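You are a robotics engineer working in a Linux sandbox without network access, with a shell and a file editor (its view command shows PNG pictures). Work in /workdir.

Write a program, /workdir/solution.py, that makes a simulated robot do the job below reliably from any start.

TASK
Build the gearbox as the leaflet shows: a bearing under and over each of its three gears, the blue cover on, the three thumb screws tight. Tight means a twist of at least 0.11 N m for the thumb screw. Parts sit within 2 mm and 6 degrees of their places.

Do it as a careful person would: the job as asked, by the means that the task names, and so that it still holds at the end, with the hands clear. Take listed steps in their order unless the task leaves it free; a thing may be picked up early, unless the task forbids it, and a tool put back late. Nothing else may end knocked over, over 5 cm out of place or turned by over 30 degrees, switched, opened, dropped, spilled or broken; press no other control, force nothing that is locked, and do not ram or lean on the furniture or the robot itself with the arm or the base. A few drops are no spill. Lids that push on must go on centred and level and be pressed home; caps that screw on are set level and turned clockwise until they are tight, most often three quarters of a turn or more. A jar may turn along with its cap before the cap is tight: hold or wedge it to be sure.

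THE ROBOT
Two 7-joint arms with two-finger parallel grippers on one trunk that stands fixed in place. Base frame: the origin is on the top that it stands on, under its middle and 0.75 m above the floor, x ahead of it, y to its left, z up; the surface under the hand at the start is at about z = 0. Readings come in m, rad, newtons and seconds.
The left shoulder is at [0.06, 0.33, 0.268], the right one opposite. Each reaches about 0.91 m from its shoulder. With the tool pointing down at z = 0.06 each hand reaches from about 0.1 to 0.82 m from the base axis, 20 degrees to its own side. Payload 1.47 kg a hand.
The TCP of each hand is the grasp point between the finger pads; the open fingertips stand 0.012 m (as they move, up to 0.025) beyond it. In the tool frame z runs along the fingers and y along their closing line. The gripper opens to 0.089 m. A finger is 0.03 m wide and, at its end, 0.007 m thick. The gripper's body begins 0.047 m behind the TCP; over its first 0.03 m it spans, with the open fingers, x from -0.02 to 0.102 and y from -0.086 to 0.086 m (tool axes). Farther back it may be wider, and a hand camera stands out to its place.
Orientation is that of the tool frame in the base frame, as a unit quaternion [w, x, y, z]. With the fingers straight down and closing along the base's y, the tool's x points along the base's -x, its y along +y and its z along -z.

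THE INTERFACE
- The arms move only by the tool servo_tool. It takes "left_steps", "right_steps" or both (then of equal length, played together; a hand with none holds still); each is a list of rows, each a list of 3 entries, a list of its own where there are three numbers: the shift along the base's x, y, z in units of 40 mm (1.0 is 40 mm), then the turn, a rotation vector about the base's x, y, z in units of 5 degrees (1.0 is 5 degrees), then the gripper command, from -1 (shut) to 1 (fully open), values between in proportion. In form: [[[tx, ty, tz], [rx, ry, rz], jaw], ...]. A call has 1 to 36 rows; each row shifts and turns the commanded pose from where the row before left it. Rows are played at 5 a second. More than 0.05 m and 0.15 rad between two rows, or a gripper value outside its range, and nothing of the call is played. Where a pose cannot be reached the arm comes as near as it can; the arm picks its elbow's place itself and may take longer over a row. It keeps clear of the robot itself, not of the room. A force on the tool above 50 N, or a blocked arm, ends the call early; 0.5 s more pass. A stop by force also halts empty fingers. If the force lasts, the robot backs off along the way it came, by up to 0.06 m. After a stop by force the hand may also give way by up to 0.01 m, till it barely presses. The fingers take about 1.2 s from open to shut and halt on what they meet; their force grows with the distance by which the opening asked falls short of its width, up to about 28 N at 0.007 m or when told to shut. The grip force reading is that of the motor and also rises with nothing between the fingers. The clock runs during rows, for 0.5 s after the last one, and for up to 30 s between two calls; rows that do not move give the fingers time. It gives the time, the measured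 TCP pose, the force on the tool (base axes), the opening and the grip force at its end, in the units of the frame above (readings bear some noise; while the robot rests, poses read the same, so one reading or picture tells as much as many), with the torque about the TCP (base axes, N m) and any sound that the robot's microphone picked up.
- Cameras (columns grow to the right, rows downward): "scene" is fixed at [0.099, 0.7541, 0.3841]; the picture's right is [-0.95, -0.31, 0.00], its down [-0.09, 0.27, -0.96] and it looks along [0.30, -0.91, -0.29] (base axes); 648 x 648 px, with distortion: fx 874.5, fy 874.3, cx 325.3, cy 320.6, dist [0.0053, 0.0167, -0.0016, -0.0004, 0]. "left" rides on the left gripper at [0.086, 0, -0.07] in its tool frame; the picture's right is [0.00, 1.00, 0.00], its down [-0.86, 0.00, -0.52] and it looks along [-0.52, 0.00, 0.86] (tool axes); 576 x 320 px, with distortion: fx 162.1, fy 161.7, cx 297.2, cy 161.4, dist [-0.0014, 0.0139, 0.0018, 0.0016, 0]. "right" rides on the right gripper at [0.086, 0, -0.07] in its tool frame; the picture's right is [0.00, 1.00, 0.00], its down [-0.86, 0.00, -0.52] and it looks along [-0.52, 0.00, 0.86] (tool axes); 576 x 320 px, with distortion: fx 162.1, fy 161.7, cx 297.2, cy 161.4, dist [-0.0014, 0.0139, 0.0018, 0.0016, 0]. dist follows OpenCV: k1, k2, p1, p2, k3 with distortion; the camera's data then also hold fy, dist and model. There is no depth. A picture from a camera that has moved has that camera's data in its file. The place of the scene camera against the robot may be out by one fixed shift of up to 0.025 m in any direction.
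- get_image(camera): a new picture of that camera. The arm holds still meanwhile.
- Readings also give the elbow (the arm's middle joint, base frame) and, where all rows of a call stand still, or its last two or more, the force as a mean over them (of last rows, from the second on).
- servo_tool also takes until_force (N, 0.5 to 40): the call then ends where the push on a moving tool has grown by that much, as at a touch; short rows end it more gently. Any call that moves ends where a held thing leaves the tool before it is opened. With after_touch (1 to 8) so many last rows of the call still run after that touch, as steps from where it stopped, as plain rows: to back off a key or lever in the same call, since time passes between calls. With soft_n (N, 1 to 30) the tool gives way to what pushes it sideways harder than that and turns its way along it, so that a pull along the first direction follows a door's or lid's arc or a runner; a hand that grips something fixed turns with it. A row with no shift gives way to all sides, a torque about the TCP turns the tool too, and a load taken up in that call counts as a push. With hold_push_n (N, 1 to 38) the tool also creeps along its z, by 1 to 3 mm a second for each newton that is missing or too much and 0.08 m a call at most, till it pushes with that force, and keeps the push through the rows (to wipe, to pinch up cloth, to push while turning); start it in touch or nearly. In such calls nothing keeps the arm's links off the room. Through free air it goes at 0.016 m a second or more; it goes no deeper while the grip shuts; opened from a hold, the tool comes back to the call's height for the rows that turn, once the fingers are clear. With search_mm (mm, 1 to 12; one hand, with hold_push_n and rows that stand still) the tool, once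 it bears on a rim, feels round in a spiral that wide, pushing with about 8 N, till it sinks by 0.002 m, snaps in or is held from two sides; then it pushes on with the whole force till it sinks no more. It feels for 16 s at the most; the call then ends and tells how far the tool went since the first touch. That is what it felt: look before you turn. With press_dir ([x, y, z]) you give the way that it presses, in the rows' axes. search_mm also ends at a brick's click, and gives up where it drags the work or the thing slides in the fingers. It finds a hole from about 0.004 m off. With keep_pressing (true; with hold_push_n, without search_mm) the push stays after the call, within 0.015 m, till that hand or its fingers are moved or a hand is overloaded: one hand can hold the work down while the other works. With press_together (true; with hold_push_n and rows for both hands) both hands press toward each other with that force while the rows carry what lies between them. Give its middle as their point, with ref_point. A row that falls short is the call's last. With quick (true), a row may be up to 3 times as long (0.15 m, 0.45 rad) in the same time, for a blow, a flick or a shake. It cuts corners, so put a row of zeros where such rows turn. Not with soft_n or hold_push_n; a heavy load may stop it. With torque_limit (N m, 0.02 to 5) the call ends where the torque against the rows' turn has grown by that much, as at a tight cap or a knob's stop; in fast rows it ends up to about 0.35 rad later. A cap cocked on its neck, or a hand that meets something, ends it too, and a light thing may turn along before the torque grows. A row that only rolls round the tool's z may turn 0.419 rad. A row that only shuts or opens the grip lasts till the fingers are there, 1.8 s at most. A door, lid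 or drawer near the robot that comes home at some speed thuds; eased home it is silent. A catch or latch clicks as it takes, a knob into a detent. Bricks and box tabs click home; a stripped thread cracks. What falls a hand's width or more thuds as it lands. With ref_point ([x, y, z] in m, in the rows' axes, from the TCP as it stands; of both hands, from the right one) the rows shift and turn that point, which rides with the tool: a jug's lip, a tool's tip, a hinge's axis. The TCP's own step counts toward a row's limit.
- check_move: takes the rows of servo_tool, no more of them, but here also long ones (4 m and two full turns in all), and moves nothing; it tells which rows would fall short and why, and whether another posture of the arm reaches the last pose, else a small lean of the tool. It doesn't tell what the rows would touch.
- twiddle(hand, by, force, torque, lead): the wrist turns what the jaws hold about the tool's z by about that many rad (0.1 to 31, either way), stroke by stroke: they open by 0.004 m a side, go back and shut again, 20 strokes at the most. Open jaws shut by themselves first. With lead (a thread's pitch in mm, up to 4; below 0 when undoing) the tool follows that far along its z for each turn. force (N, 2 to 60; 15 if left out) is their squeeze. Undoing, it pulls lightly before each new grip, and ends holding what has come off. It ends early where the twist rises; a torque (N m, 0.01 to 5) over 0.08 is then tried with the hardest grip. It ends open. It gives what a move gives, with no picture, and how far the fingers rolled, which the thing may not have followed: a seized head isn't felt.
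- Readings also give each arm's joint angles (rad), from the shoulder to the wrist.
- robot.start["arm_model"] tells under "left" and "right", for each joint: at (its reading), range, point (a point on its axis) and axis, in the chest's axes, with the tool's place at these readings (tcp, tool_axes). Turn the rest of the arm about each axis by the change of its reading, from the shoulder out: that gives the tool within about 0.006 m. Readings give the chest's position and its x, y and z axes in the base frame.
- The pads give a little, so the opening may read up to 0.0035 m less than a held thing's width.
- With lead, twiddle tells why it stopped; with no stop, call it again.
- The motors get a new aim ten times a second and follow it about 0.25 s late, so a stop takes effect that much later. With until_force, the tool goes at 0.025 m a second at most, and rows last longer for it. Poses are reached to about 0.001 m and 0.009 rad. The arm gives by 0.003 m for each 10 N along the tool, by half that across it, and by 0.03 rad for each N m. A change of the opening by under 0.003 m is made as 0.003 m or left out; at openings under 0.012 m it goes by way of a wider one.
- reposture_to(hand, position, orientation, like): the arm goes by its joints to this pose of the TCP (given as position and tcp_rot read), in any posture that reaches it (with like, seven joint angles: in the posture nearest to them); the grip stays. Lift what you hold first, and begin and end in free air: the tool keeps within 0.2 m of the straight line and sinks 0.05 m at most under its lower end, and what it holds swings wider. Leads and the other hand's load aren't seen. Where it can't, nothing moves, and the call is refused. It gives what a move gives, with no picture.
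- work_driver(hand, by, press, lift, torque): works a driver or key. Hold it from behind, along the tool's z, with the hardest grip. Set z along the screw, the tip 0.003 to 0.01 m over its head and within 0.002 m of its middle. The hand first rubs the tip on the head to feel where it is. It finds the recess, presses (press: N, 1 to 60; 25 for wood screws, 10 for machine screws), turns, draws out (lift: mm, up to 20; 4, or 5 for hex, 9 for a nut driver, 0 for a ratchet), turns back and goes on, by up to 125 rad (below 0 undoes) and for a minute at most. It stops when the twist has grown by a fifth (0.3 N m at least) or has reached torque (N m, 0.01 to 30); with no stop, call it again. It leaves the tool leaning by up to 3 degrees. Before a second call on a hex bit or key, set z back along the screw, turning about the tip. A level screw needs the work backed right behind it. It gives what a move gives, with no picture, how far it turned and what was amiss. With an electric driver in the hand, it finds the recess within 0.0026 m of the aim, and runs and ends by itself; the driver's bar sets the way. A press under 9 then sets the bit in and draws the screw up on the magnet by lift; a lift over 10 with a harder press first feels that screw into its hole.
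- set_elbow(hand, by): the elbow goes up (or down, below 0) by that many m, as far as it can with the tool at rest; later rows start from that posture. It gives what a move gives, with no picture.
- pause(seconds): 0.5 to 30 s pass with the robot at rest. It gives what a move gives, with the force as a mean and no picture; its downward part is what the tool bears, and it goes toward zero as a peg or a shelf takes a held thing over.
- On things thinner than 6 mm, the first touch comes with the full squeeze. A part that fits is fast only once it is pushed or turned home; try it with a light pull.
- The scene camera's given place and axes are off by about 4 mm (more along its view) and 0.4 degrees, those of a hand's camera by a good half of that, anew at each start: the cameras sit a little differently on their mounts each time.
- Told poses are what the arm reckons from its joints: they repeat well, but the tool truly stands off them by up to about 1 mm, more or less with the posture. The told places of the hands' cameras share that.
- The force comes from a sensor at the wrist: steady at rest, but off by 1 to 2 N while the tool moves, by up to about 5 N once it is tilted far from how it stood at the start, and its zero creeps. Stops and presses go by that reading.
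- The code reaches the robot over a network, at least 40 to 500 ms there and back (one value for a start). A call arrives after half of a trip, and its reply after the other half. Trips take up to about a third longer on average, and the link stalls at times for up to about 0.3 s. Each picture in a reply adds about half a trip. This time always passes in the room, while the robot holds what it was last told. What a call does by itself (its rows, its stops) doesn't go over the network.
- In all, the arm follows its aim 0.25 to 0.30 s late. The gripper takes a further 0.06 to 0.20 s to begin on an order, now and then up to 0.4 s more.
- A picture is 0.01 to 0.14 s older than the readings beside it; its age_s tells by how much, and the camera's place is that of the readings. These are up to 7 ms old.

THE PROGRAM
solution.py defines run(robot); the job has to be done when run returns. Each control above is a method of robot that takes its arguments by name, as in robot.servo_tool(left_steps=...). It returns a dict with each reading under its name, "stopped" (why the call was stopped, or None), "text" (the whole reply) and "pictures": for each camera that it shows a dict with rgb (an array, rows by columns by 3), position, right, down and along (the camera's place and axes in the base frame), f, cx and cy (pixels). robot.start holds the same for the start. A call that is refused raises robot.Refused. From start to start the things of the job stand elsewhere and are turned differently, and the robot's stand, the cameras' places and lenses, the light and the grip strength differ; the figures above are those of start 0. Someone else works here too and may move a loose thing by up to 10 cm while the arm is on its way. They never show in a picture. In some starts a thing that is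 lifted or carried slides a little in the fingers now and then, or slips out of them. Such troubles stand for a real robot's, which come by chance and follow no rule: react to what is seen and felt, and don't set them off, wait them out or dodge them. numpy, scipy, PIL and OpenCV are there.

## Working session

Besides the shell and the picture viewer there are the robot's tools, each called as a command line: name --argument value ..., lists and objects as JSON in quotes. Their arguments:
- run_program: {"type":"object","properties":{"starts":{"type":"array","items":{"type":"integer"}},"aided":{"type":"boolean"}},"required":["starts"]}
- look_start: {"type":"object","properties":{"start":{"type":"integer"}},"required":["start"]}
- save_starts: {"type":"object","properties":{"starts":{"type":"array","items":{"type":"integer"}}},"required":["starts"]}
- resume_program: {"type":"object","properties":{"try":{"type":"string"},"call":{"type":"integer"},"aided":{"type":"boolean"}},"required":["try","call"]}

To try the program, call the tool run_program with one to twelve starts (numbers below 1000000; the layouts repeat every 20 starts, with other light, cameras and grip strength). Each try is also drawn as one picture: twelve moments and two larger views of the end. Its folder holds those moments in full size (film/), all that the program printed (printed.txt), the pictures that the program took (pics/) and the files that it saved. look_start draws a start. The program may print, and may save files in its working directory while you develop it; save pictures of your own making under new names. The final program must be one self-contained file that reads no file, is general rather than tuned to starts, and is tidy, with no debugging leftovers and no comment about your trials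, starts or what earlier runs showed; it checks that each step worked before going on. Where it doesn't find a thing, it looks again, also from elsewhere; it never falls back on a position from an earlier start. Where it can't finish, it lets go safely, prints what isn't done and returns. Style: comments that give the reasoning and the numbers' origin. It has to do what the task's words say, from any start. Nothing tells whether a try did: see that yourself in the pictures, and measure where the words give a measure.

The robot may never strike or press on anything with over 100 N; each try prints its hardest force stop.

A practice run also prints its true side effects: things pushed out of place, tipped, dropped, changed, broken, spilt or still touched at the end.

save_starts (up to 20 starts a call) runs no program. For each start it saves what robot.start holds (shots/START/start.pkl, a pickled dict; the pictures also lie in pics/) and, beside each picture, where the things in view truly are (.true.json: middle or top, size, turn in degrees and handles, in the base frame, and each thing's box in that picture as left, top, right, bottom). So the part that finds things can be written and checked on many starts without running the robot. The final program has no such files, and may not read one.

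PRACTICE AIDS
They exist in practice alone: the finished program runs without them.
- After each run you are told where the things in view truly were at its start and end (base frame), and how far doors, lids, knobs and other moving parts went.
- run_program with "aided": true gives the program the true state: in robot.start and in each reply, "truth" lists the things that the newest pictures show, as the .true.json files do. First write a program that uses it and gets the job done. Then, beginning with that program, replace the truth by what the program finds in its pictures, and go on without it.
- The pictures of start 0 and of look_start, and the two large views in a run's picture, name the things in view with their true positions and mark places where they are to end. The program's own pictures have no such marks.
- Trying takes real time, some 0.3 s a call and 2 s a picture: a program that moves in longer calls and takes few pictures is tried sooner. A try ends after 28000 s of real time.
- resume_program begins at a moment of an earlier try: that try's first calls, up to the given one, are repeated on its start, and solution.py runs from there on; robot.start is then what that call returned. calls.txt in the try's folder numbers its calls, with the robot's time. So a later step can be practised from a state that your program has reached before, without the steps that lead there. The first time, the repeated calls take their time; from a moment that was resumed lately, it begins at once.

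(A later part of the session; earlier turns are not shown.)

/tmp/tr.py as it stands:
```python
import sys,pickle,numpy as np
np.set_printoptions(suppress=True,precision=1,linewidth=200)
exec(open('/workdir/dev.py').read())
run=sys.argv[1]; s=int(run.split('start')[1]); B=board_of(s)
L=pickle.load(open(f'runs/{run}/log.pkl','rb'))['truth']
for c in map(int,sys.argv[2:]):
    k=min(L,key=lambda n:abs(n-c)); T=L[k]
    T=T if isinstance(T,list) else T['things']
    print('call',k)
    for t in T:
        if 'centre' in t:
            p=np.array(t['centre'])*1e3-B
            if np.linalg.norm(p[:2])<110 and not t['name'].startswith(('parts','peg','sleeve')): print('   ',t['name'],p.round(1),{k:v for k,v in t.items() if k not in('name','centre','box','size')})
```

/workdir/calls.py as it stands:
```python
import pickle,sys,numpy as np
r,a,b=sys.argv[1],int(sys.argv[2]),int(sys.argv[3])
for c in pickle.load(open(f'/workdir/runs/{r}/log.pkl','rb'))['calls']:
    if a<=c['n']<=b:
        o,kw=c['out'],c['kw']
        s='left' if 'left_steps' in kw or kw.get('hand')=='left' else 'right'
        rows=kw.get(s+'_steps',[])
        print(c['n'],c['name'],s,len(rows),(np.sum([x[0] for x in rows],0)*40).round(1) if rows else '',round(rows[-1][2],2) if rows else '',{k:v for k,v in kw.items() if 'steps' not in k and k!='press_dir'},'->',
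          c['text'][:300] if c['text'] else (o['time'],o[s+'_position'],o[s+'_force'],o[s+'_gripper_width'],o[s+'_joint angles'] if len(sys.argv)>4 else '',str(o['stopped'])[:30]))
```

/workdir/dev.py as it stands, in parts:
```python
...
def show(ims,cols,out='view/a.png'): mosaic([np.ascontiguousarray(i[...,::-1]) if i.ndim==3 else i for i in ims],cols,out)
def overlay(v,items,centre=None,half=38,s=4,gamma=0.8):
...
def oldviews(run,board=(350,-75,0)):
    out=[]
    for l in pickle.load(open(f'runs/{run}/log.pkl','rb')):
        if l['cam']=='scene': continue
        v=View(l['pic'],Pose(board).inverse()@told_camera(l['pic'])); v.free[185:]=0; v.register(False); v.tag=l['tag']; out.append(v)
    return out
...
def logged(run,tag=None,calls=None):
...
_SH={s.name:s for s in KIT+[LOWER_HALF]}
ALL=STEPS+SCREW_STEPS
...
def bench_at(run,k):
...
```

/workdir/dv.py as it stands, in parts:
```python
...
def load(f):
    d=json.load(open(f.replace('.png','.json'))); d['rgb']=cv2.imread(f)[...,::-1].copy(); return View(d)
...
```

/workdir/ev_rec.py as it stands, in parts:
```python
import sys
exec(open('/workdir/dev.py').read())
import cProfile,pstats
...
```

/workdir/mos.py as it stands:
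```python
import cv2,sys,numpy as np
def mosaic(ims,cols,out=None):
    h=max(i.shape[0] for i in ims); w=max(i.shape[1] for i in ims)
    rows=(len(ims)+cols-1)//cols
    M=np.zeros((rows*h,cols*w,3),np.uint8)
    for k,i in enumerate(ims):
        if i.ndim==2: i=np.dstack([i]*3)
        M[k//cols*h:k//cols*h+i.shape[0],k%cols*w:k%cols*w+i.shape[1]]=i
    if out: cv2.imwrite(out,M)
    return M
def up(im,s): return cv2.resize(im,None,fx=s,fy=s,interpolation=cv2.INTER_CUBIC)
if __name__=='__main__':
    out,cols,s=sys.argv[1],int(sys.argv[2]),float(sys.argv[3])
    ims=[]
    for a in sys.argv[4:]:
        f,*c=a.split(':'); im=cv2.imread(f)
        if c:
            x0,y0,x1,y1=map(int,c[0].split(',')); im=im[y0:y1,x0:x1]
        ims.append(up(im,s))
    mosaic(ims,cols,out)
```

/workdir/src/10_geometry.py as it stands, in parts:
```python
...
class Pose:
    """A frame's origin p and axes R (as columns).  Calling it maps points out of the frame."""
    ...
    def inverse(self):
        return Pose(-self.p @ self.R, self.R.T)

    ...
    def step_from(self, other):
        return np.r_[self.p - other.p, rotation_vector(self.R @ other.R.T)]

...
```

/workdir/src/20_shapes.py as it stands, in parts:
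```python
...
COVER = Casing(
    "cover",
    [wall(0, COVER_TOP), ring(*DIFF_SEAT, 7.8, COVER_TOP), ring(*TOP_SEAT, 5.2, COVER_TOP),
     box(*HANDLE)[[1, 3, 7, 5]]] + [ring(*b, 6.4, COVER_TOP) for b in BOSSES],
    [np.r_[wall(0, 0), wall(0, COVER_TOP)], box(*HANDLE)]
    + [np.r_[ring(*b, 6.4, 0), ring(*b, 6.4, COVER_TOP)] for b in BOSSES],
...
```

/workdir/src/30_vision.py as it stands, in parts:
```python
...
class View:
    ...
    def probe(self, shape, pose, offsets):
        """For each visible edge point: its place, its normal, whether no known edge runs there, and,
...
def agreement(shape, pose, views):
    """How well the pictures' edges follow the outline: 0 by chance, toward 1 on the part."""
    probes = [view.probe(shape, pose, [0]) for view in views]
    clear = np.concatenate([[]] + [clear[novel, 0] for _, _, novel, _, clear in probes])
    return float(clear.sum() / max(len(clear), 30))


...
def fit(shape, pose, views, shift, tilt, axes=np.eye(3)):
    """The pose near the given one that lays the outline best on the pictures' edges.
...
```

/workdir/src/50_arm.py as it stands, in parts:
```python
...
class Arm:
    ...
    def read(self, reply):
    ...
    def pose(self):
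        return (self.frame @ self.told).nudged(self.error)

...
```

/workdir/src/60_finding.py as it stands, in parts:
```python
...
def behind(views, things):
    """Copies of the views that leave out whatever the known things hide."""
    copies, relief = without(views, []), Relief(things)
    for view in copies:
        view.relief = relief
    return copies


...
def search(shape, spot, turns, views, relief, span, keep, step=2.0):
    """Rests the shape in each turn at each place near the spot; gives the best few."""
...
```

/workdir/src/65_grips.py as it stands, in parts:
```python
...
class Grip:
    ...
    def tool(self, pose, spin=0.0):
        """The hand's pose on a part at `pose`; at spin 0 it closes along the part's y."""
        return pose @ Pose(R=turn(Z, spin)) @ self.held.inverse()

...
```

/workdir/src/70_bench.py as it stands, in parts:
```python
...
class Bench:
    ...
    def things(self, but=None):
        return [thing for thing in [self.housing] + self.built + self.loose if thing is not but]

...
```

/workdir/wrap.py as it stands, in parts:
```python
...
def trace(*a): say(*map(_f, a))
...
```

View /workdir/view/a.png

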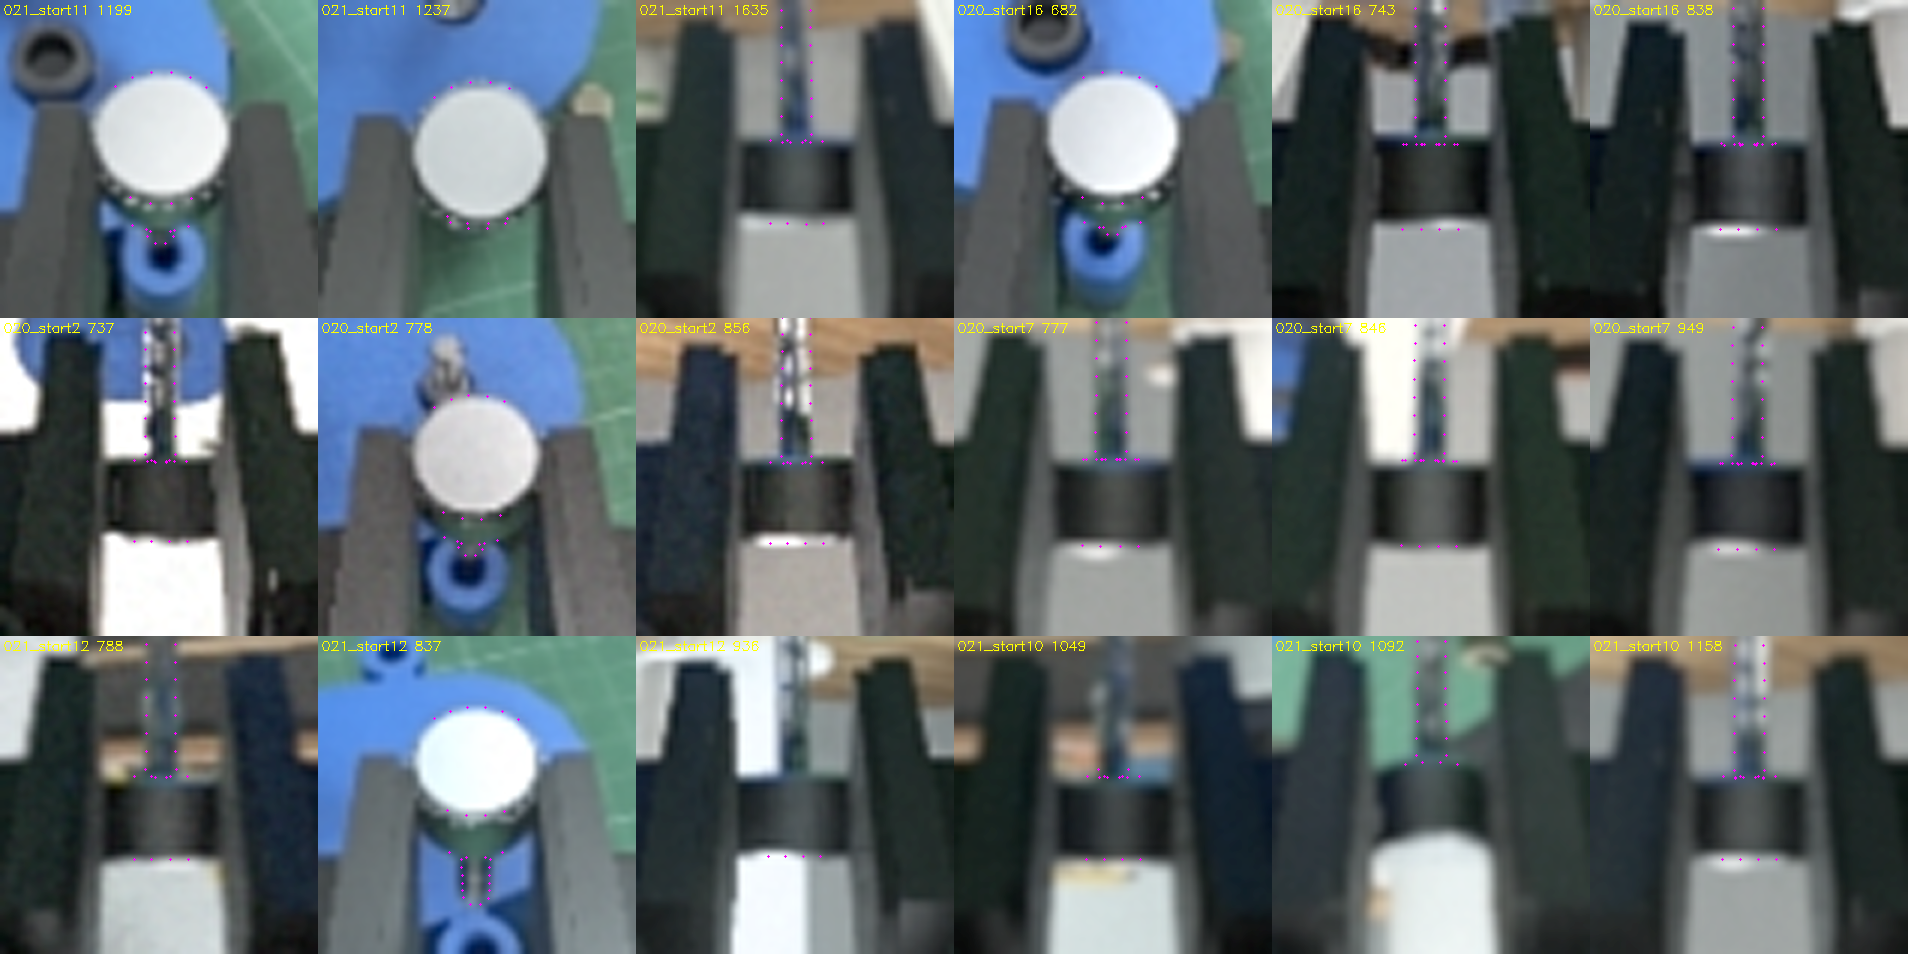

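```bash
cd /workdir && cat > /tmp/sf2.py <<'E'
import glob,re,os
n=0
for f in sorted(glob.glob('/workdir/runs/0*/trace.txt')):
    L=open(f).read().split('\n')
    for i,l in enumerate(L):
        m=re.search(r' load (\D+) ([\d.]+) \[([^\]]+)\] \[([^\]]+)\] \[([^\]]+)\]',l)
        if not m: continue
        sc=list(map(float,m[3].split())); n+=1
        if len(sc)<3: continue
        seq=[]
        for q in L[i+1:i+25]:
            if ' feel' in q or 'seated' in q or 'SETBACK' in q: seq.append(re.sub(r'^#\d+ t\d+ +','',q))
            if 'seated' in q or 'SETBACK' in q: break
        if max(sc)>max(0.35,sc[0]+0.12): print(f.split('/')[-2],l.split()[0],m[1],m[2],sc,m[4],'|',m[5],'| steps',len(seq), [s.split(']')[0].split()[-1] for s in seq[1:-1]], seq[-1][-30:] if seq else '')
print(n)
E
python3 /tmp/sf2.py | cut -c1-230; grep -l "slid in\|turned in" runs/0*/trace.txt; grep -h "slipped" runs/0{0,1}*/trace.txt runs/020*/trace.txt | cut -c1-120
```

```text
017_start8 #469 thumb screw 15.6 [0.4, 0.39, 0.57] -0.33 -0.18  0.21 |  -1.09   0.4  -10.56 | steps 7 ['27.66', '24.06', '11.66', '3.56', '3.56'] 7 -5.64] [-0.5, 0.6, 0.5] 15.6
020_start1 #872 cover 13.9 [0.6, 0.83, 0.86] 0.32 2.2  1.37 | -0.08  3.83  0.48 | steps 9 ['4.7', '4.6', '4.7', '2.9', '3.', '4.2', '4.2'] t go in [  0.54  -0.18 104.36]
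020_start2 #579 small bearing 18.4 [0.43, 0.43, 0.56] -0.01 -0.01  0.16 | 1.87 0.7  2.39 | steps 5 ['14.56', '10.06', '1.26'] aring [-0.16  0.49 -0.16] 0.75
020_start7 #777 thumb screw 16.1 [0.43, 0.71, 0.7] -1.06 -0.82 -0.13 | -0.15 -1.97 -0.46 | steps 3 ['-1.13'] screw [ 0.41  0.02 -0.5 ] 0.63
020_start7 #846 thumb screw 16.1 [0.42, 0.69, 0.7] -0.66 -0.14 -0.26 | -2.23  1.42 -0.29 | steps 3 ['-1.82'] screw [ 0.34  0.26 -0.1 ] 0.78
021_start11 #1237 thumb screw 16.1 [0.4, 0.44, 0.74]  0.28  0.38 -0.38 | -1.51  3.16  3.53 | steps 6 ['5.08', '4.58', '4.08', '-10.92'] crew [ 0.   -0.19 -0.03] -0.07
021_start11 #1871 thumb screw 16.1 [0.14, 0.26, 0.39]  0.72  0.36 -0.77 |  1.19 -0.02 -3.31 | steps 3 ['-1.46'] screw [ 0.06  0.37 -0.18] 0.18
021_start14 #728 small bearing 18.4 [0.4, 0.4, 0.57] 0.19 0.16 0.1  | 1.45 1.83 0.89 | steps 3 ['0.55'] aring [ 0.17  0.3  -0.14] 0.75
304
#456 t817 SETBACK the thumb screw slipped out of the fingers [-58.93 207.86  99.03]
#119 t209 SETBACK the small bearing slipped out of the fingers [ -84.98 -125.32   60.6 ]
#96 t181 SETBACK the small bearing slipped out of the fingers [ -24.99 -119.63   64.98]
#113 t206 SETBACK the small bearing slipped out of the fingers [-21.22 -51.55  96.8 ]
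#374 t702 SETBACK the cover slipped out of the fingers [  57.1  -110.09  124.9 ]
#434 t528 SETBACK the differential gear slipped out of the fingers [-103.65  -87.31  115.26]grep: runs/00*/trace.txt: No such file or directory
```

```bash
cd /workdir && grep -n -A26 "#872" runs/020_start1/trace.txt | cut -c1-200 | head -40; grep -B6 "#872 .* load" runs/020_start1/trace.txt | cut -c1-200; cat > /tmp/a.py <<'E'
exec(open('/workdir/dev.py').read())
ims=[]
for run,calls in [('020_start1',None),('020_start2',[579]),('021_start14',[728])]:
    N=[n for n in pickle.load(open(f'runs/{run}/log.pkl','rb'))['notes'] if n['k']=='load' and (n['call'] in calls if calls else n['shape']=='cover')]
    V={v.call:v for v in logged(run,calls=[n['call'] for n in N])}
    for n in N:
        v=V[n['call']]; pose=Pose(*n['tool'])@Pose(*n['load']); sh=_SH[n['shape']]
        im=overlay(v,[(sh,pose)],pose(sh.middle),half=78 if sh is COVER else 26,s=3 if sh is COVER else 9); cv2.putText(im,'%s %d'%(run,n['call']),(3,14),0,0.45,(255,255,0)); ims.append(im)
show(ims,4)
E
python3 /tmp/a.py
```

```text
150:#872 t1086 load cover 13.9 [0.6  0.83 0.86] [0.32 2.2  1.37] [-0.08  3.83  0.48] True
151:#872 t1086 housing [ 0.3  -0.51  0.  ] -0.06 0.61 True
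152-#875 t1090   feel start [-0.06 -0.23 22.8 ] [1.0, -0.2, 0.4] 13.9
153-#876 t1095   feel down [0.64 0.17 4.7 ] [0.7, -0.4, 1.8] 13.9
154-#877 t1096   feel (5, {}) [0.34 0.17 4.6 ] [0.3, -1.2, 5.2] 13.9
155-#878 t1098   feel down [0.24 0.07 4.7 ] [0.9, -0.2, 1.5] 13.9
156-   #879 servo_tool: the right tool went since the first touch: [0.0022, 0.0006, -0.0018]
157-#879 t1115   feel (8, {'search_mm': 3}) [2.64 1.17 2.9 ] [-1.8, 0.5, 7.7] 13.9
158-#880 t1116   feel down [2.34 0.27 3.  ] [-0.6, 0.6, 1.9] 13.9
159-   #881 servo_tool: the right tool went since the first touch: [0.0001, -0.004, 0.0012]
160-#881 t1133   feel (8, {'search_mm': 4}) [ 3.13 -4.13  4.2 ] [-1.3, 6.7, 7.6] 13.9
161-#882 t1135   feel down [ 2.73 -3.93  4.2 ] [0.4, 0.9, 1.6] 13.9
162-#883 t1137 SETBACK the cover does not go in [  0.54  -0.18 104.36]
163-#899 t1158 examined cover [80.12 -0.37 33.5 ] [-0.  0.  1.] 0.77 moved 2.99 [893, 896, 899]
164-#899 t1158 found the cover [80.12 -0.37 33.5 ] [-0.  0.  1.] 0.77
165-#903 t1163 plan cover right 0.05 0 pick [0. 0.]/-90 place [0. 0.]/-90 24.0 14 [ 0.    0.   13.42]
166-#905 t1165 take cover [0.35 0.23 0.  ] 0.82 0.77 True
167-#911 t1174 gripped 13.9 [ 0.04 -0.81 -0.17] [0.9, -0.2, 1.2]
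168-#914 t1178 load cover 13.9 [0.87 0.86 0.86] [ 0.26 -0.38  0.22] [ 0.37 -0.75  0.54] True
169-#914 t1178 housing [ 0.44 -0.53  0.  ] -0.2 0.45 True
170-#923 t1189   feel start [-0.61 -0.39 22.6 ] [1.1, -0.1, 0.7] 13.9
171-#924 t1195   feel down [-0.    0.21 -0.1 ] [1.0, -0.1, 1.8] 13.9
172-#932 t1204 seated cover [0.15 0.47 0.44] 0.75
173-#932 t1204 === checkpoint 11
174-#941 t1214 examined thumb screw [63.09 77.93 24.  ] [ 0.95  0.31 -0.  ] 0.54 moved 1.15 [935, 938, 941]
175-#941 t1214 found thumb screw 1 [63.09 77.93 24.  ] [ 0.95  0.31 -0.  ] 0.54
176-#952 t1228 plan thumb screw left 7.01 0 pick [-6. 19.]/-162 place [-70.   0.]/90 26.0 16 [10.    0.   20.95]
177-#954 t1231 take thumb screw [0.45 0.38 0.  ] 0.5 0.54 True
#848 t1055 === checkpoint 10
#857 t1065 examined cover [  72.11 -163.9    33.5 ] [0. 0. 1.] 0.78 moved 0.19 [851, 854, 857]
#857 t1065 found the cover [  72.11 -163.9    33.5 ] [0. 0. 1.] 0.78
#863 t1072 plan cover right 0.14 0 pick [0. 0.]/-90 place [0. 0.]/-90 24.0 14 [ 0.    0.   13.42]
#865 t1074 take cover [0.21 0.1  0.  ] 0.82 0.78 True
#869 t1080 gripped 13.9 [ 0.1  -0.14 -0.27] [0.6, -0.3, 1.1]
#872 t1086 load cover 13.9 [0.6  0.83 0.86] [0.32 2.2  1.37] [-0.08  3.83  0.48] True
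```

View /workdir/view/a.png

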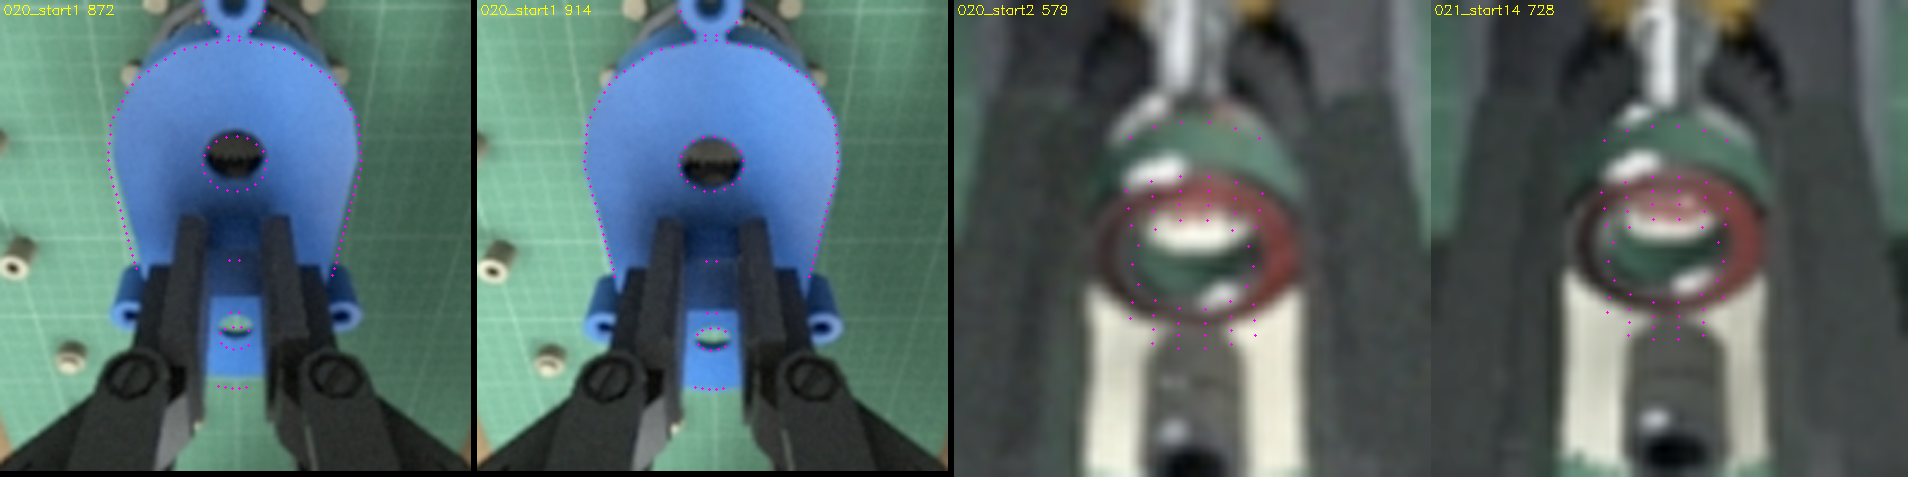

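```bash
cd /workdir && cat > /tmp/sf3.py <<'E'
import glob,re,os,collections
S=collections.defaultdict(list)
names=['lowTop','lowIdl','lowDiff','idlShaft','diff','topShaft','idlGear','upIdl','upTop','upDiff','cover','s1','s2','s3']
for f in sorted(glob.glob('/workdir/runs/0*/trace.txt')):
    if f.split('/')[-2]<'017': continue
    L=open(f).read().split('\n'); k=0
    for i,l in enumerate(L):
        if 'checkpoint' in l: k=int(l.split()[-1])
        if ' load ' not in l or k>10: continue
        seq=[]
        for q in L[i+1:i+25]:
            if ' feel' in q or 'seated' in q or 'SETBACK' in q: seq.append(re.sub(r'^#\d+ t\d+ +','',q))
            if 'seated' in q or 'SETBACK' in q: break
        z=[re.findall(r'\[([^\]]+)\]',s)[0].split()[-1] for s in seq[1:-1] if '[' in s]
        S[k].append((f.split('/')[-2][1:].replace('_start','/'),z,'SETBACK' in seq[-1] if seq else None))
for k in sorted(S):
    print(names[k],len(S[k]),'first go',sum(len(z)==1 for _,z,_ in S[k]),'after press',sum(len(z)in(2,3) for _,z,_ in S[k]))
    for r,z,bad in S[k]:
        if len(z)>1 and k>2 or len(z)>3: print('     ',r,' '.join(z),'FAIL'*bool(bad))
E
python3 /tmp/sf3.py
```

```text
Traceback (most recent call last):
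  File "/tmp/sf3.py", line 8, in <module>
    if 'checkpoint' in l: k=int(l.split()[-1])
                            ~~~^^^^^^^^^^^^^^^
ValueError: invalid literal for int() with base 10: 'fit_part(b,step)'
```

```bash
cd /workdir && sed -i "s/if 'checkpoint' in l/if '=== checkpoint' in l/" /tmp/sf3.py && python3 /tmp/sf3.py
```

```text
lowTop 23 first go 13 after press 10
lowIdl 22 first go 11 after press 10
      17/7 2.88 2.88 2.68 0.18 
lowDiff 22 first go 16 after press 6
idlShaft 22 first go 14 after press 5
      17/0 5.67 5.57 5.27 -2.53 
      17/7 5.4 2. 
      18/4 4.28 4.28 4.28 -1.22 
      20/16 5.3 1.7 -0.1 
      20/2 4.7 1.3 -0.3 
      20/4 3.32 3.22 3.32 -1.38 
      21/10 4.9 1.5 -0.3 
      21/13 5.5 2. 0.1 
diff 20 first go 20 after press 0
topShaft 19 first go 16 after press 2
      17/7 10.96 10.96 11.06 10.86 11.06 10.86 10.96 FAIL
      17/9 5.66 3.16 0.66 
      21/11 5.1 1. 0.3 
idlGear 17 first go 16 after press 1
      21/14 15.4 12.6 -0.1 
upIdl 18 first go 16 after press 0
      21/11 8.8 8.1 7.8 4.4 4.7 3.1 3. FAIL
      21/11 7.2 7. 5.8 0.1 
upTop 16 first go 13 after press 2
      17/0 11.55 11.75 9.65 -4.85 
      18/5 11.6 8.4 -0.7 
      20/2 14.56 10.06 1.26 
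upDiff 15 first go 7 after press 5
      17/5 17.02 16.82 15.12 -1.28 
      17/8 15.82 15.82 15.42 -2.08 
      18/6 15.7 12.2 -0.1 
      20/1 8.5 5.5 -0. 
      20/16 15.6 15.7 -0.1 
      20/7 15.7 11.6 0. 
      21/10 15.7 10.8 8.1 -1. 
      21/11 15.7 11.6 0. 
cover 16 first go 15 after press 0
      20/1 4.7 4.6 4.7 2.9 3. 4.2 4.2 FAIL
```

```bash
cd /workdir && python3 calls.py 021_start11 828 838 | cut -c1-240; python3 /tmp/tr.py 021_start11 833; python3 - <<'E'
import pickle,numpy as np
np.set_printoptions(suppress=True,precision=2,linewidth=200)
C={c['n']:c for c in pickle.load(open('/workdir/runs/021_start11/log.pkl','rb'))['calls']}
for n in (830,831,832,833,834,835):
    if n in C:
        c=C[n]; r=c['kw'].get('right_steps'); print(n,c['name'],{k:v for k,v in c['kw'].items() if 'steps' not in k},c['out'].get('right_position'),c['out'].get('right_tcp_rot'),c['out'].get('right_force'))
        if r: print(np.array([np.r_[np.array(a)*40,np.array(b)*5] for a,b,_ in r]))
E
```

```text
828 servo_tool right 5 [-0.   0.  -4.1] -1.0 {'until_force': 3.0} -> (1170.8, [0.2992, -0.0376, 0.0663], [1.1, 1.1, 0.9], 0.0185, '', 'stopped in row 4 (right hand):')
829 servo_tool right 5 [ 1.4  2.2 14. ] -1.0 {} -> (1172.6, [0.3002, -0.0356, 0.08], [1.0, 1.1, -0.4], 0.0185, '', 'None')
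830 check_move right 13 [ 79.9  -9.2 -36.7] -1.0 {} -> every row is in reach
831 servo_tool right 11 [ 79.9  -9.2 -20.7] -1.0 {} -> (1175.9, [0.3799, -0.0449, 0.0597], [0.9, 1.0, -0.3], 0.0185, '', 'None')
833 servo_tool right 7 [ -0.   0. -13.] -1.0 {'until_force': 3.0} -> (1178.4, [0.3803, -0.0447, 0.0462], [0.9, 1.1, -0.2], 0.0185, '', 'None')
834 servo_tool right 17 [ -0.   0. -16.] -1.0 {'until_force': 2.5} -> (1181.6, [0.3804, -0.0444, 0.0416], [1.1, 1.2, -0.4], 0.0185, '', 'stopped in row 13 (right hand)')
835 servo_tool right 3 [0. 0. 0.] -0.46 {} -> (1183.3, [0.3797, -0.0447, 0.0412], [0.0, 1.0, 0.7], 0.0273, '', 'stopped in row 1 (right hand):')
836 servo_tool right 4 [ 0.   0.  15.2] -0.46 {} -> (1184.8, [0.3805, -0.0446, 0.0569], [0.9, 1.1, -0.5], 0.0235, '', 'None')
837 check_move right 11 [14.1 -4.5 23.3] -0.46 {} -> every row is in reach
838 servo_tool right 11 [14.1 -4.5 23.3] 0.58 {} -> (1188.0, [0.3949, -0.0493, 0.08], [0.9, 1.5, -0.3], 0.0695, '', 'None')
call 832
    large bearing [ 0. 29. 23.] {'yaw': -89.0, 'tilt': 0, 'foot_top_z': [0.019, 0.026]}
    small bearing [ -1. -11.  25.] {'yaw': -52.0, 'tilt': 16, 'foot_top_z': [0.018, 0.031]}
    small bearing [  1. -35.  23.] {'yaw': -75.0, 'tilt': 0, 'foot_top_z': [0.019, 0.026]}
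    small bearing [ 80. -20.  41.] {'yaw': -105.0, 'tilt': 5, 'foot_top_z': [0.036, 0.045]}
    differential gear [ 1. 29. 36.] {'yaw': -127.0, 'tilt': 0, 'foot_top_z': [0.02, 0.053]}
    idler shaft [  1. -11.  32.] {'yaw': -30.0, 'tilt': 18, 'foot_top_z': [0.018, 0.045]}
    idler gear [  2. -10.  33.] {'yaw': 3.0, 'tilt': 16, 'foot_top_z': [0.024, 0.042]}
    top shaft [  1. -35.  42.] {'yaw': 116.0, 'tilt': 0, 'foot_top_z': [0.02, 0.064]}
    lower gearbox half [ 0.  7. 23.] {'yaw': -90.0, 'tilt': 0, 'foot_top_z': [0.016, 0.029]}
    gearbox parts board [ 0.  0. 15.] {'yaw': -90.0, 'tilt': 0, 'foot_top_z': [0.0, 0.03]}
830 check_move {} None None None
[[  0.     0.    16.67  -0.     0.     0.  ]
 [  0.     0.    16.67  -0.     0.     0.  ]
 [  0.     0.    16.67  -0.     0.     0.  ]
 [  0.     0.     0.     0.    -0.     0.  ]
 [ 26.16  -1.07 -12.23  -0.15   0.17  -0.01]
 [ 26.69  -3.05 -12.23  -0.15   0.17  -0.01]
 [ 27.08  -5.08 -12.23  -0.15   0.17  -0.01]
 [  0.     0.     0.     0.     0.     0.  ]
 [ -0.     0.   -12.5    0.     0.     0.  ]
 [ -0.     0.   -12.5    0.     0.     0.  ]
 [ -0.     0.   -12.5    0.     0.    -0.  ]
 [ -0.     0.   -12.5    0.     0.     0.  ]
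 [  0.     0.     0.     0.     0.     0.  ]]
831 servo_tool {} [0.3799, -0.0449, 0.0597] [0.002, 0.706, 0.708, -0.003] [0.9, 1.0, -0.3]
[[  0.     0.    17.    -0.     0.     0.  ]
 [  0.     0.    17.    -0.     0.     0.  ]
 [  0.     0.     0.     0.    -0.     0.  ]
 [ 26.16  -1.07  -6.9   -0.15   0.17  -0.01]
 [ 26.69  -3.05  -6.9   -0.15   0.17  -0.01]
 [ 27.08  -5.08  -6.9   -0.15   0.17  -0.01]
 [  0.     0.     0.     0.     0.     0.  ]
 [ -0.     0.   -11.33   0.     0.     0.  ]
 [ -0.     0.   -11.33   0.     0.    -0.  ]
 [ -0.     0.   -11.33  -0.     0.    -0.  ]
 [  0.     0.     0.     0.     0.     0.  ]]
833 servo_tool {'until_force': 3.0} [0.3803, -0.0447, 0.0462] [0.002, 0.706, 0.708, -0.003] [0.9, 1.1, -0.2]
[[-0.    0.   -1.86  0.    0.    0.  ]
 [-0.    0.   -1.86  0.    0.    0.  ]
 [-0.    0.   -1.86  0.    0.    0.  ]
 [-0.    0.   -1.86  0.    0.    0.  ]
 [-0.    0.   -1.86  0.    0.    0.  ]
 [-0.    0.   -1.86  0.    0.    0.  ]
 [-0.    0.   -1.86  0.    0.    0.  ]]
834 servo_tool {'until_force': 2.5} [0.3804, -0.0444, 0.0416] [0.001, 0.706, 0.708, -0.002] [1.1, 1.2, -0.4]
[[-0.    0.   -0.94  0.    0.    0.  ]
 [-0.    0.   -0.94  0.    0.    0.  ]
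 [-0.    0.   -0.94  0.    0.    0.  ]
 [-0.    0.   -0.94  0.    0.    0.  ]
 [-0.    0.   -0.94  0.    0.    0.  ]
 [-0.    0.   -0.94  0.    0.    0.  ]
 [-0.    0.   -0.94  0.    0.    0.  ]
 [-0.    0.   -0.94  0.    0.    0.  ]
 [-0.    0.   -0.94  0.    0.    0.  ]
 [-0.    0.   -0.94  0.    0.    0.  ]
 [-0.    0.   -0.94  0.    0.    0.  ]
 [-0.    0.   -0.94  0.    0.    0.  ]
 [-0.    0.   -0.94  0.    0.    0.  ]
 [-0.    0.   -0.94  0.    0.    0.  ]
 [-0.    0.   -0.94  0.    0.    0.  ]
 [-0.    0.   -0.94  0.    0.    0.  ]
 [-0.    0.   -0.94  0.    0.    0.  ]]
835 servo_tool {} [0.3797, -0.0447, 0.0412] [0.001, 0.706, 0.708, -0.002] [0.0, 1.0, 0.7]
[[0. 0. 0. 0. 0. 0.]
 [0. 0. 0. 0. 0. 0.]
 [0. 0. 0. 0. 0. 0.]]
```

```bash
cd /workdir && cp -r src /tmp/src_021 && cat > /tmp/ne.py <<'E'
exec(open('/workdir/dev.py').read())
import re,collections
R=collections.defaultdict(list)
for run in ['020_start1','020_start2','020_start5','020_start7','020_start16','021_start10','021_start12']:
    N={n['k']:n for n in pickle.load(open(f'runs/{run}/log.pkl','rb'))['notes'] if n['k']!='load'}
    D=pickle.load(open(f'runs/{run}/log.pkl','rb'))['views']
    for k in range(1,15):
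        if k not in N: continue
        calls=[d['call'] for d in D if d['call']<=N[k]['call']][-2:]
        V=logged(run,calls=calls); b=bench_at(run,k)
        W=behind(V,b.things())
        for j,s in enumerate(ALL):
            place=b.housing.pose@s.place
            if j in range(k,k+3) or j<k:
                pose=fit(s.shape,place,W,0.5,1)
                n=sum(len(v.probe(s.shape,pose,[0])[0]) for v in W)
                R[(j,'empty' if j>=k else 'there@%d'%k)].append((round(agreement(s.shape,pose,W),2),n))
for key in sorted(R,key=lambda k:(k[0],len(k[1]),k[1])):
    a=np.array(R[key]); print(ALL[key[0]].what[:34].ljust(35),key[1].ljust(9),'score %.2f..%.2f'%(a[:,0].min(),a[:,0].max()),'n %d..%d'%(a[:,1].min(),a[:,1].max()))
E
time python3 /tmp/ne.py
```

```text
the top shaft's lower bearing       there@1   score 0.79..0.89 n 164..166
the top shaft's lower bearing       there@2   score 0.79..0.88 n 164..166
the top shaft's lower bearing       there@3   score 0.75..0.90 n 161..166
the top shaft's lower bearing       there@4   score 0.81..0.89 n 164..165
the top shaft's lower bearing       there@5   score 0.71..0.85 n 161..165
the top shaft's lower bearing       there@6   score 0.00..0.03 n 0..1
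the top shaft's lower bearing       there@7   score 0.00..0.00 n 0..0
the top shaft's lower bearing       there@8   score 0.00..0.00 n 0..0
the top shaft's lower bearing       there@9   score 0.00..0.00 n 0..0
the top shaft's lower bearing       there@10  score 0.00..0.00 n 0..0
the top shaft's lower bearing       there@11  score 0.00..0.00 n 0..0
the top shaft's lower bearing       there@12  score 0.00..0.00 n 0..0
the top shaft's lower bearing       there@13  score 0.00..0.00 n 0..0
the top shaft's lower bearing       there@14  score 0.00..0.00 n 0..0
the idler's lower bearing           empty     score 0.22..0.35 n 168..168
the idler's lower bearing           there@2   score 0.79..0.89 n 164..167
the idler's lower bearing           there@3   score 0.76..0.85 n 164..166
the idler's lower bearing           there@4   score 0.65..0.77 n 107..119
the idler's lower bearing           there@5   score 0.50..0.74 n 105..119
the idler's lower bearing           there@6   score 0.56..0.73 n 95..117
the idler's lower bearing           there@7   score 0.00..0.00 n 0..0
the idler's lower bearing           there@8   score 0.00..0.00 n 0..0
the idler's lower bearing           there@9   score 0.00..0.00 n 0..0
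the idler's lower bearing           there@10  score 0.00..0.00 n 0..0
the idler's lower bearing           there@11  score 0.00..0.00 n 0..0
the idler's lower bearing           there@12  score 0.00..0.00 n 0..0
the idler's lower bearing           there@13  score 0.00..0.00 n 0..0
the idler's lower bearing           there@14  score 0.00..0.00 n 0..0
the differential's lower bearing    empty     score 0.24..0.37 n 216..220
the differential's lower bearing    there@3   score 0.76..0.84 n 216..218
the differential's lower bearing    there@4   score 0.75..0.86 n 216..218
the differential's lower bearing    there@5   score 0.00..0.00 n 0..0
the differential's lower bearing    there@6   score 0.00..0.00 n 0..0
the differential's lower bearing    there@7   score 0.00..0.00 n 0..0
the differential's lower bearing    there@8   score 0.00..0.00 n 0..0
the differential's lower bearing    there@9   score 0.00..0.00 n 0..0
the differential's lower bearing    there@10  score 0.00..0.00 n 0..0
the differential's lower bearing    there@11  score 0.00..0.00 n 0..0
the differential's lower bearing    there@12  score 0.00..0.00 n 0..0
the differential's lower bearing    there@13  score 0.00..0.00 n 0..0
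the differential's lower bearing    there@14  score 0.00..0.00 n 0..0
the idler shaft                     empty     score -0.13..0.33 n 56..60
the idler shaft                     there@4   score 0.41..0.70 n 28..39
the idler shaft                     there@5   score 0.48..0.75 n 28..49
the idler shaft                     there@6   score 0.33..0.84 n 28..42
the idler shaft                     there@7   score 0.71..0.86 n 28..37
the idler shaft                     there@8   score 0.58..0.75 n 28..28
the idler shaft                     there@9   score 0.57..0.77 n 28..28
the idler shaft                     there@10  score 0.49..0.80 n 28..28
the idler shaft                     there@11  score 0.00..0.00 n 0..0
the idler shaft                     there@12  score 0.00..0.00 n 0..0
the idler shaft                     there@13  score 0.00..0.00 n 0..0
the idler shaft                     there@14  score 0.00..0.00 n 0..0
the differential gear               empty     score 0.14..0.42 n 286..308
the differential gear               there@5   score 0.85..0.90 n 237..266
the differential gear               there@6   score 0.81..0.92 n 214..259
the differential gear               there@7   score 0.85..0.90 n 219..251
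the differential gear               there@8   score 0.86..0.91 n 241..264
the differential gear               there@9   score 0.81..0.89 n 210..239
the differential gear               there@10  score 0.82..0.87 n 225..247
the differential gear               there@11  score 0.91..0.93 n 44..47
the differential gear               there@12  score 0.77..0.94 n 44..46
the differential gear               there@13  score 0.64..0.88 n 22..47
the differential gear               there@14  score 0.66..0.91 n 24..46
the top shaft                       empty     score -0.07..0.33 n 194..232
the top shaft                       there@6   score 0.63..0.68 n 171..190
the top shaft                       there@7   score 0.64..0.75 n 160..180
the top shaft                       there@8   score 0.61..0.70 n 158..174
the top shaft                       there@9   score 0.50..0.59 n 88..105
the top shaft                       there@10  score 0.38..0.58 n 82..102
the top shaft                       there@11  score 0.63..0.74 n 41..63
the top shaft                       there@12  score 0.56..0.72 n 26..58
the top shaft                       there@13  score 0.68..0.73 n 40..53
the top shaft                       there@14  score 0.62..0.71 n 46..61
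the idler gear                      empty     score 0.07..0.29 n 187..216
the idler gear                      there@7   score 0.43..0.58 n 160..180
the idler gear                      there@8   score 0.41..0.57 n 141..157
the idler gear                      there@9   score 0.34..0.52 n 125..156
the idler gear                      there@10  score 0.48..0.57 n 141..160
the idler gear                      there@11  score 0.00..0.00 n 0..0
the idler gear                      there@12  score 0.00..0.00 n 0..0
the idler gear                      there@13  score 0.00..0.00 n 0..0
the idler gear                      there@14  score 0.00..0.00 n 0..0
the idler's upper bearing           empty     score 0.05..0.34 n 190..200
the idler's upper bearing           there@8   score 0.70..0.76 n 176..187
the idler's upper bearing           there@9   score 0.60..0.78 n 172..184
the idler's upper bearing           there@10  score 0.64..0.86 n 176..192
the idler's upper bearing           there@11  score 0.00..0.00 n 0..0
the idler's upper bearing           there@12  score 0.00..0.00 n 0..0
the idler's upper bearing           there@13  score 0.00..0.00 n 0..0
the idler's upper bearing           there@14  score 0.00..0.00 n 0..0
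the top shaft's upper bearing       empty     score 0.37..0.53 n 155..165
the top shaft's upper bearing       there@9   score 0.70..0.79 n 131..145
the top shaft's upper bearing       there@10  score 0.53..0.84 n 125..149
the top shaft's upper bearing       there@11  score 0.00..0.00 n 0..0
the top shaft's upper bearing       there@12  score 0.00..0.00 n 0..0
the top shaft's upper bearing       there@13  score 0.00..0.00 n 0..0
the top shaft's upper bearing       there@14  score 0.00..0.00 n 0..0
the differential's upper bearing    empty     score 0.17..0.38 n 159..215
the differential's upper bearing    there@10  score 0.75..0.83 n 178..186
the differential's upper bearing    there@11  score 0.00..0.00 n 0..0
the differential's upper bearing    there@12  score 0.00..0.00 n 0..0
the differential's upper bearing    there@13  score 0.00..0.00 n 0..0
the differential's upper bearing    there@14  score 0.00..0.00 n 0..0
the cover                           empty     score 0.13..0.21 n 394..432
the cover                           there@11  score 0.74..0.78 n 411..422
the cover                           there@12  score 0.72..0.83 n 306..357
the cover                           there@13  score 0.74..0.82 n 303..367
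the cover                           there@14  score 0.78..0.86 n 268..309
thumb screw 1                       empty     score -0.05..0.27 n 66..118
thumb screw 1                       there@12  score 0.65..0.90 n 58..69
thumb screw 1                       there@13  score 0.48..0.67 n 32..73
thumb screw 1                       there@14  score 0.65..0.77 n 37..79
thumb screw 2                       empty     score -0.05..0.17 n 42..114
thumb screw 2                       there@13  score 0.63..0.82 n 60..70
thumb screw 2                       there@14  score 0.62..0.76 n 30..45
thumb screw 3                       empty     score 0.01..0.32 n 19..84
thumb screw 3                       there@14  score 0.74..0.84 n 60..74
real	0m23.901s
user	0m40.208s
sys	0m0.301s
```

```bash
cd /workdir && cat > /tmp/ld2.py <<'E'
exec(open('/workdir/dev.py').read())
import collections
R=collections.defaultdict(list)
for run in sorted(os.path.basename(r) for r in glob.glob('runs/02[01]_*')):
    N=[n for n in pickle.load(open(f'runs/{run}/log.pkl','rb'))['notes'] if n['k']=='load' and n['shape']!='thumb screw']
    V={v.call:v for v in logged(run,calls=[n['call'] for n in N])}
    for n in N:
        v=V[n['call']]; tool=Pose(*n['tool']); load=Pose(*n['load']); sh=_SH[n['shape']]; e=tool@load
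        s=fit(sh,e,[v],(0.4,0.1,2.5),(0.1,2,0.1),tool.R)
        d=((tool.inverse()@s@Pose(n['at'])).step_from(load@Pose(n['at']))*(1,1,1,57,57,57))[[0,2,4]]
        a,b=agreement(sh,e,[v]),agreement(sh,s,[v])
        R[sh.name].append([a,b-a,*d])
        if b>a+0.08: print(run,n['call'],sh.name,round(a,2),round(b,2),d)
for k,r in R.items():
    r=np.array(r); print(k,len(r),'mean',r.mean(0),'sd',r.std(0),'min',r.min(0),'max',r.max(0))
E
time python3 /tmp/ld2.py
```

```text
020_start1 443 idler shaft 0.08 0.17 [ 0.05 -1.95 -0.44]
020_start1 872 cover 0.6 0.86 [-0.09  3.84  0.46]
020_start2 579 small bearing 0.43 0.54 [0.09 2.63 0.52]
021_start14 728 small bearing 0.4 0.56 [ 0.13  3.49 -0.07]
small bearing 45 mean [ 0.54  0.   -0.02  0.15  0.18] sd [0.09 0.05 0.08 1.06 0.79] min [ 0.35 -0.14 -0.16 -1.56 -1.54] max [0.74 0.16 0.14 3.49 1.57]
large bearing 21 mean [ 0.57 -0.   -0.01 -0.11 -0.24] sd [0.09 0.02 0.08 0.6  1.22] min [ 0.43 -0.05 -0.11 -1.46 -4.21] max [0.74 0.04 0.18 1.   1.57]
idler shaft 12 mean [ 0.07  0.03  0.04 -1.   -0.4 ] sd [0.03 0.03 0.08 1.16 0.31] min [ 0.03 -0.   -0.05 -2.83 -0.97] max [ 0.13  0.1   0.17  0.71 -0.04]
differential gear 11 mean [ 0.71  0.03 -0.21  0.07  2.24] sd [0.08 0.02 0.32 0.66 0.57] min [ 0.57 -0.01 -0.8  -1.09  1.09] max [0.83 0.07 0.21 1.28 3.04]
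top shaft 9 mean [ 0.17 -0.04 -0.02 -1.11 -0.23] sd [0.04 0.04 0.05 0.99 0.5 ] min [ 0.09 -0.09 -0.11 -2.33 -0.87] max [0.24 0.01 0.07 0.68 0.86]
idler gear 10 mean [ 0.63  0.   -0.31 -0.07  1.52] sd [0.07 0.01 0.09 0.14 0.68] min [ 0.44 -0.03 -0.48 -0.33  0.57] max [ 0.7   0.03 -0.17  0.19  2.68]
cover 10 mean [ 0.81  0.02  0.2  -0.13  0.59] sd [0.09 0.08 0.29 1.34 0.54] min [ 0.6  -0.02 -0.38 -0.92  0.  ] max [0.87 0.26 0.82 3.84 2.13]
real	0m4.763s
user	0m4.775s
sys	0m0.156s
```

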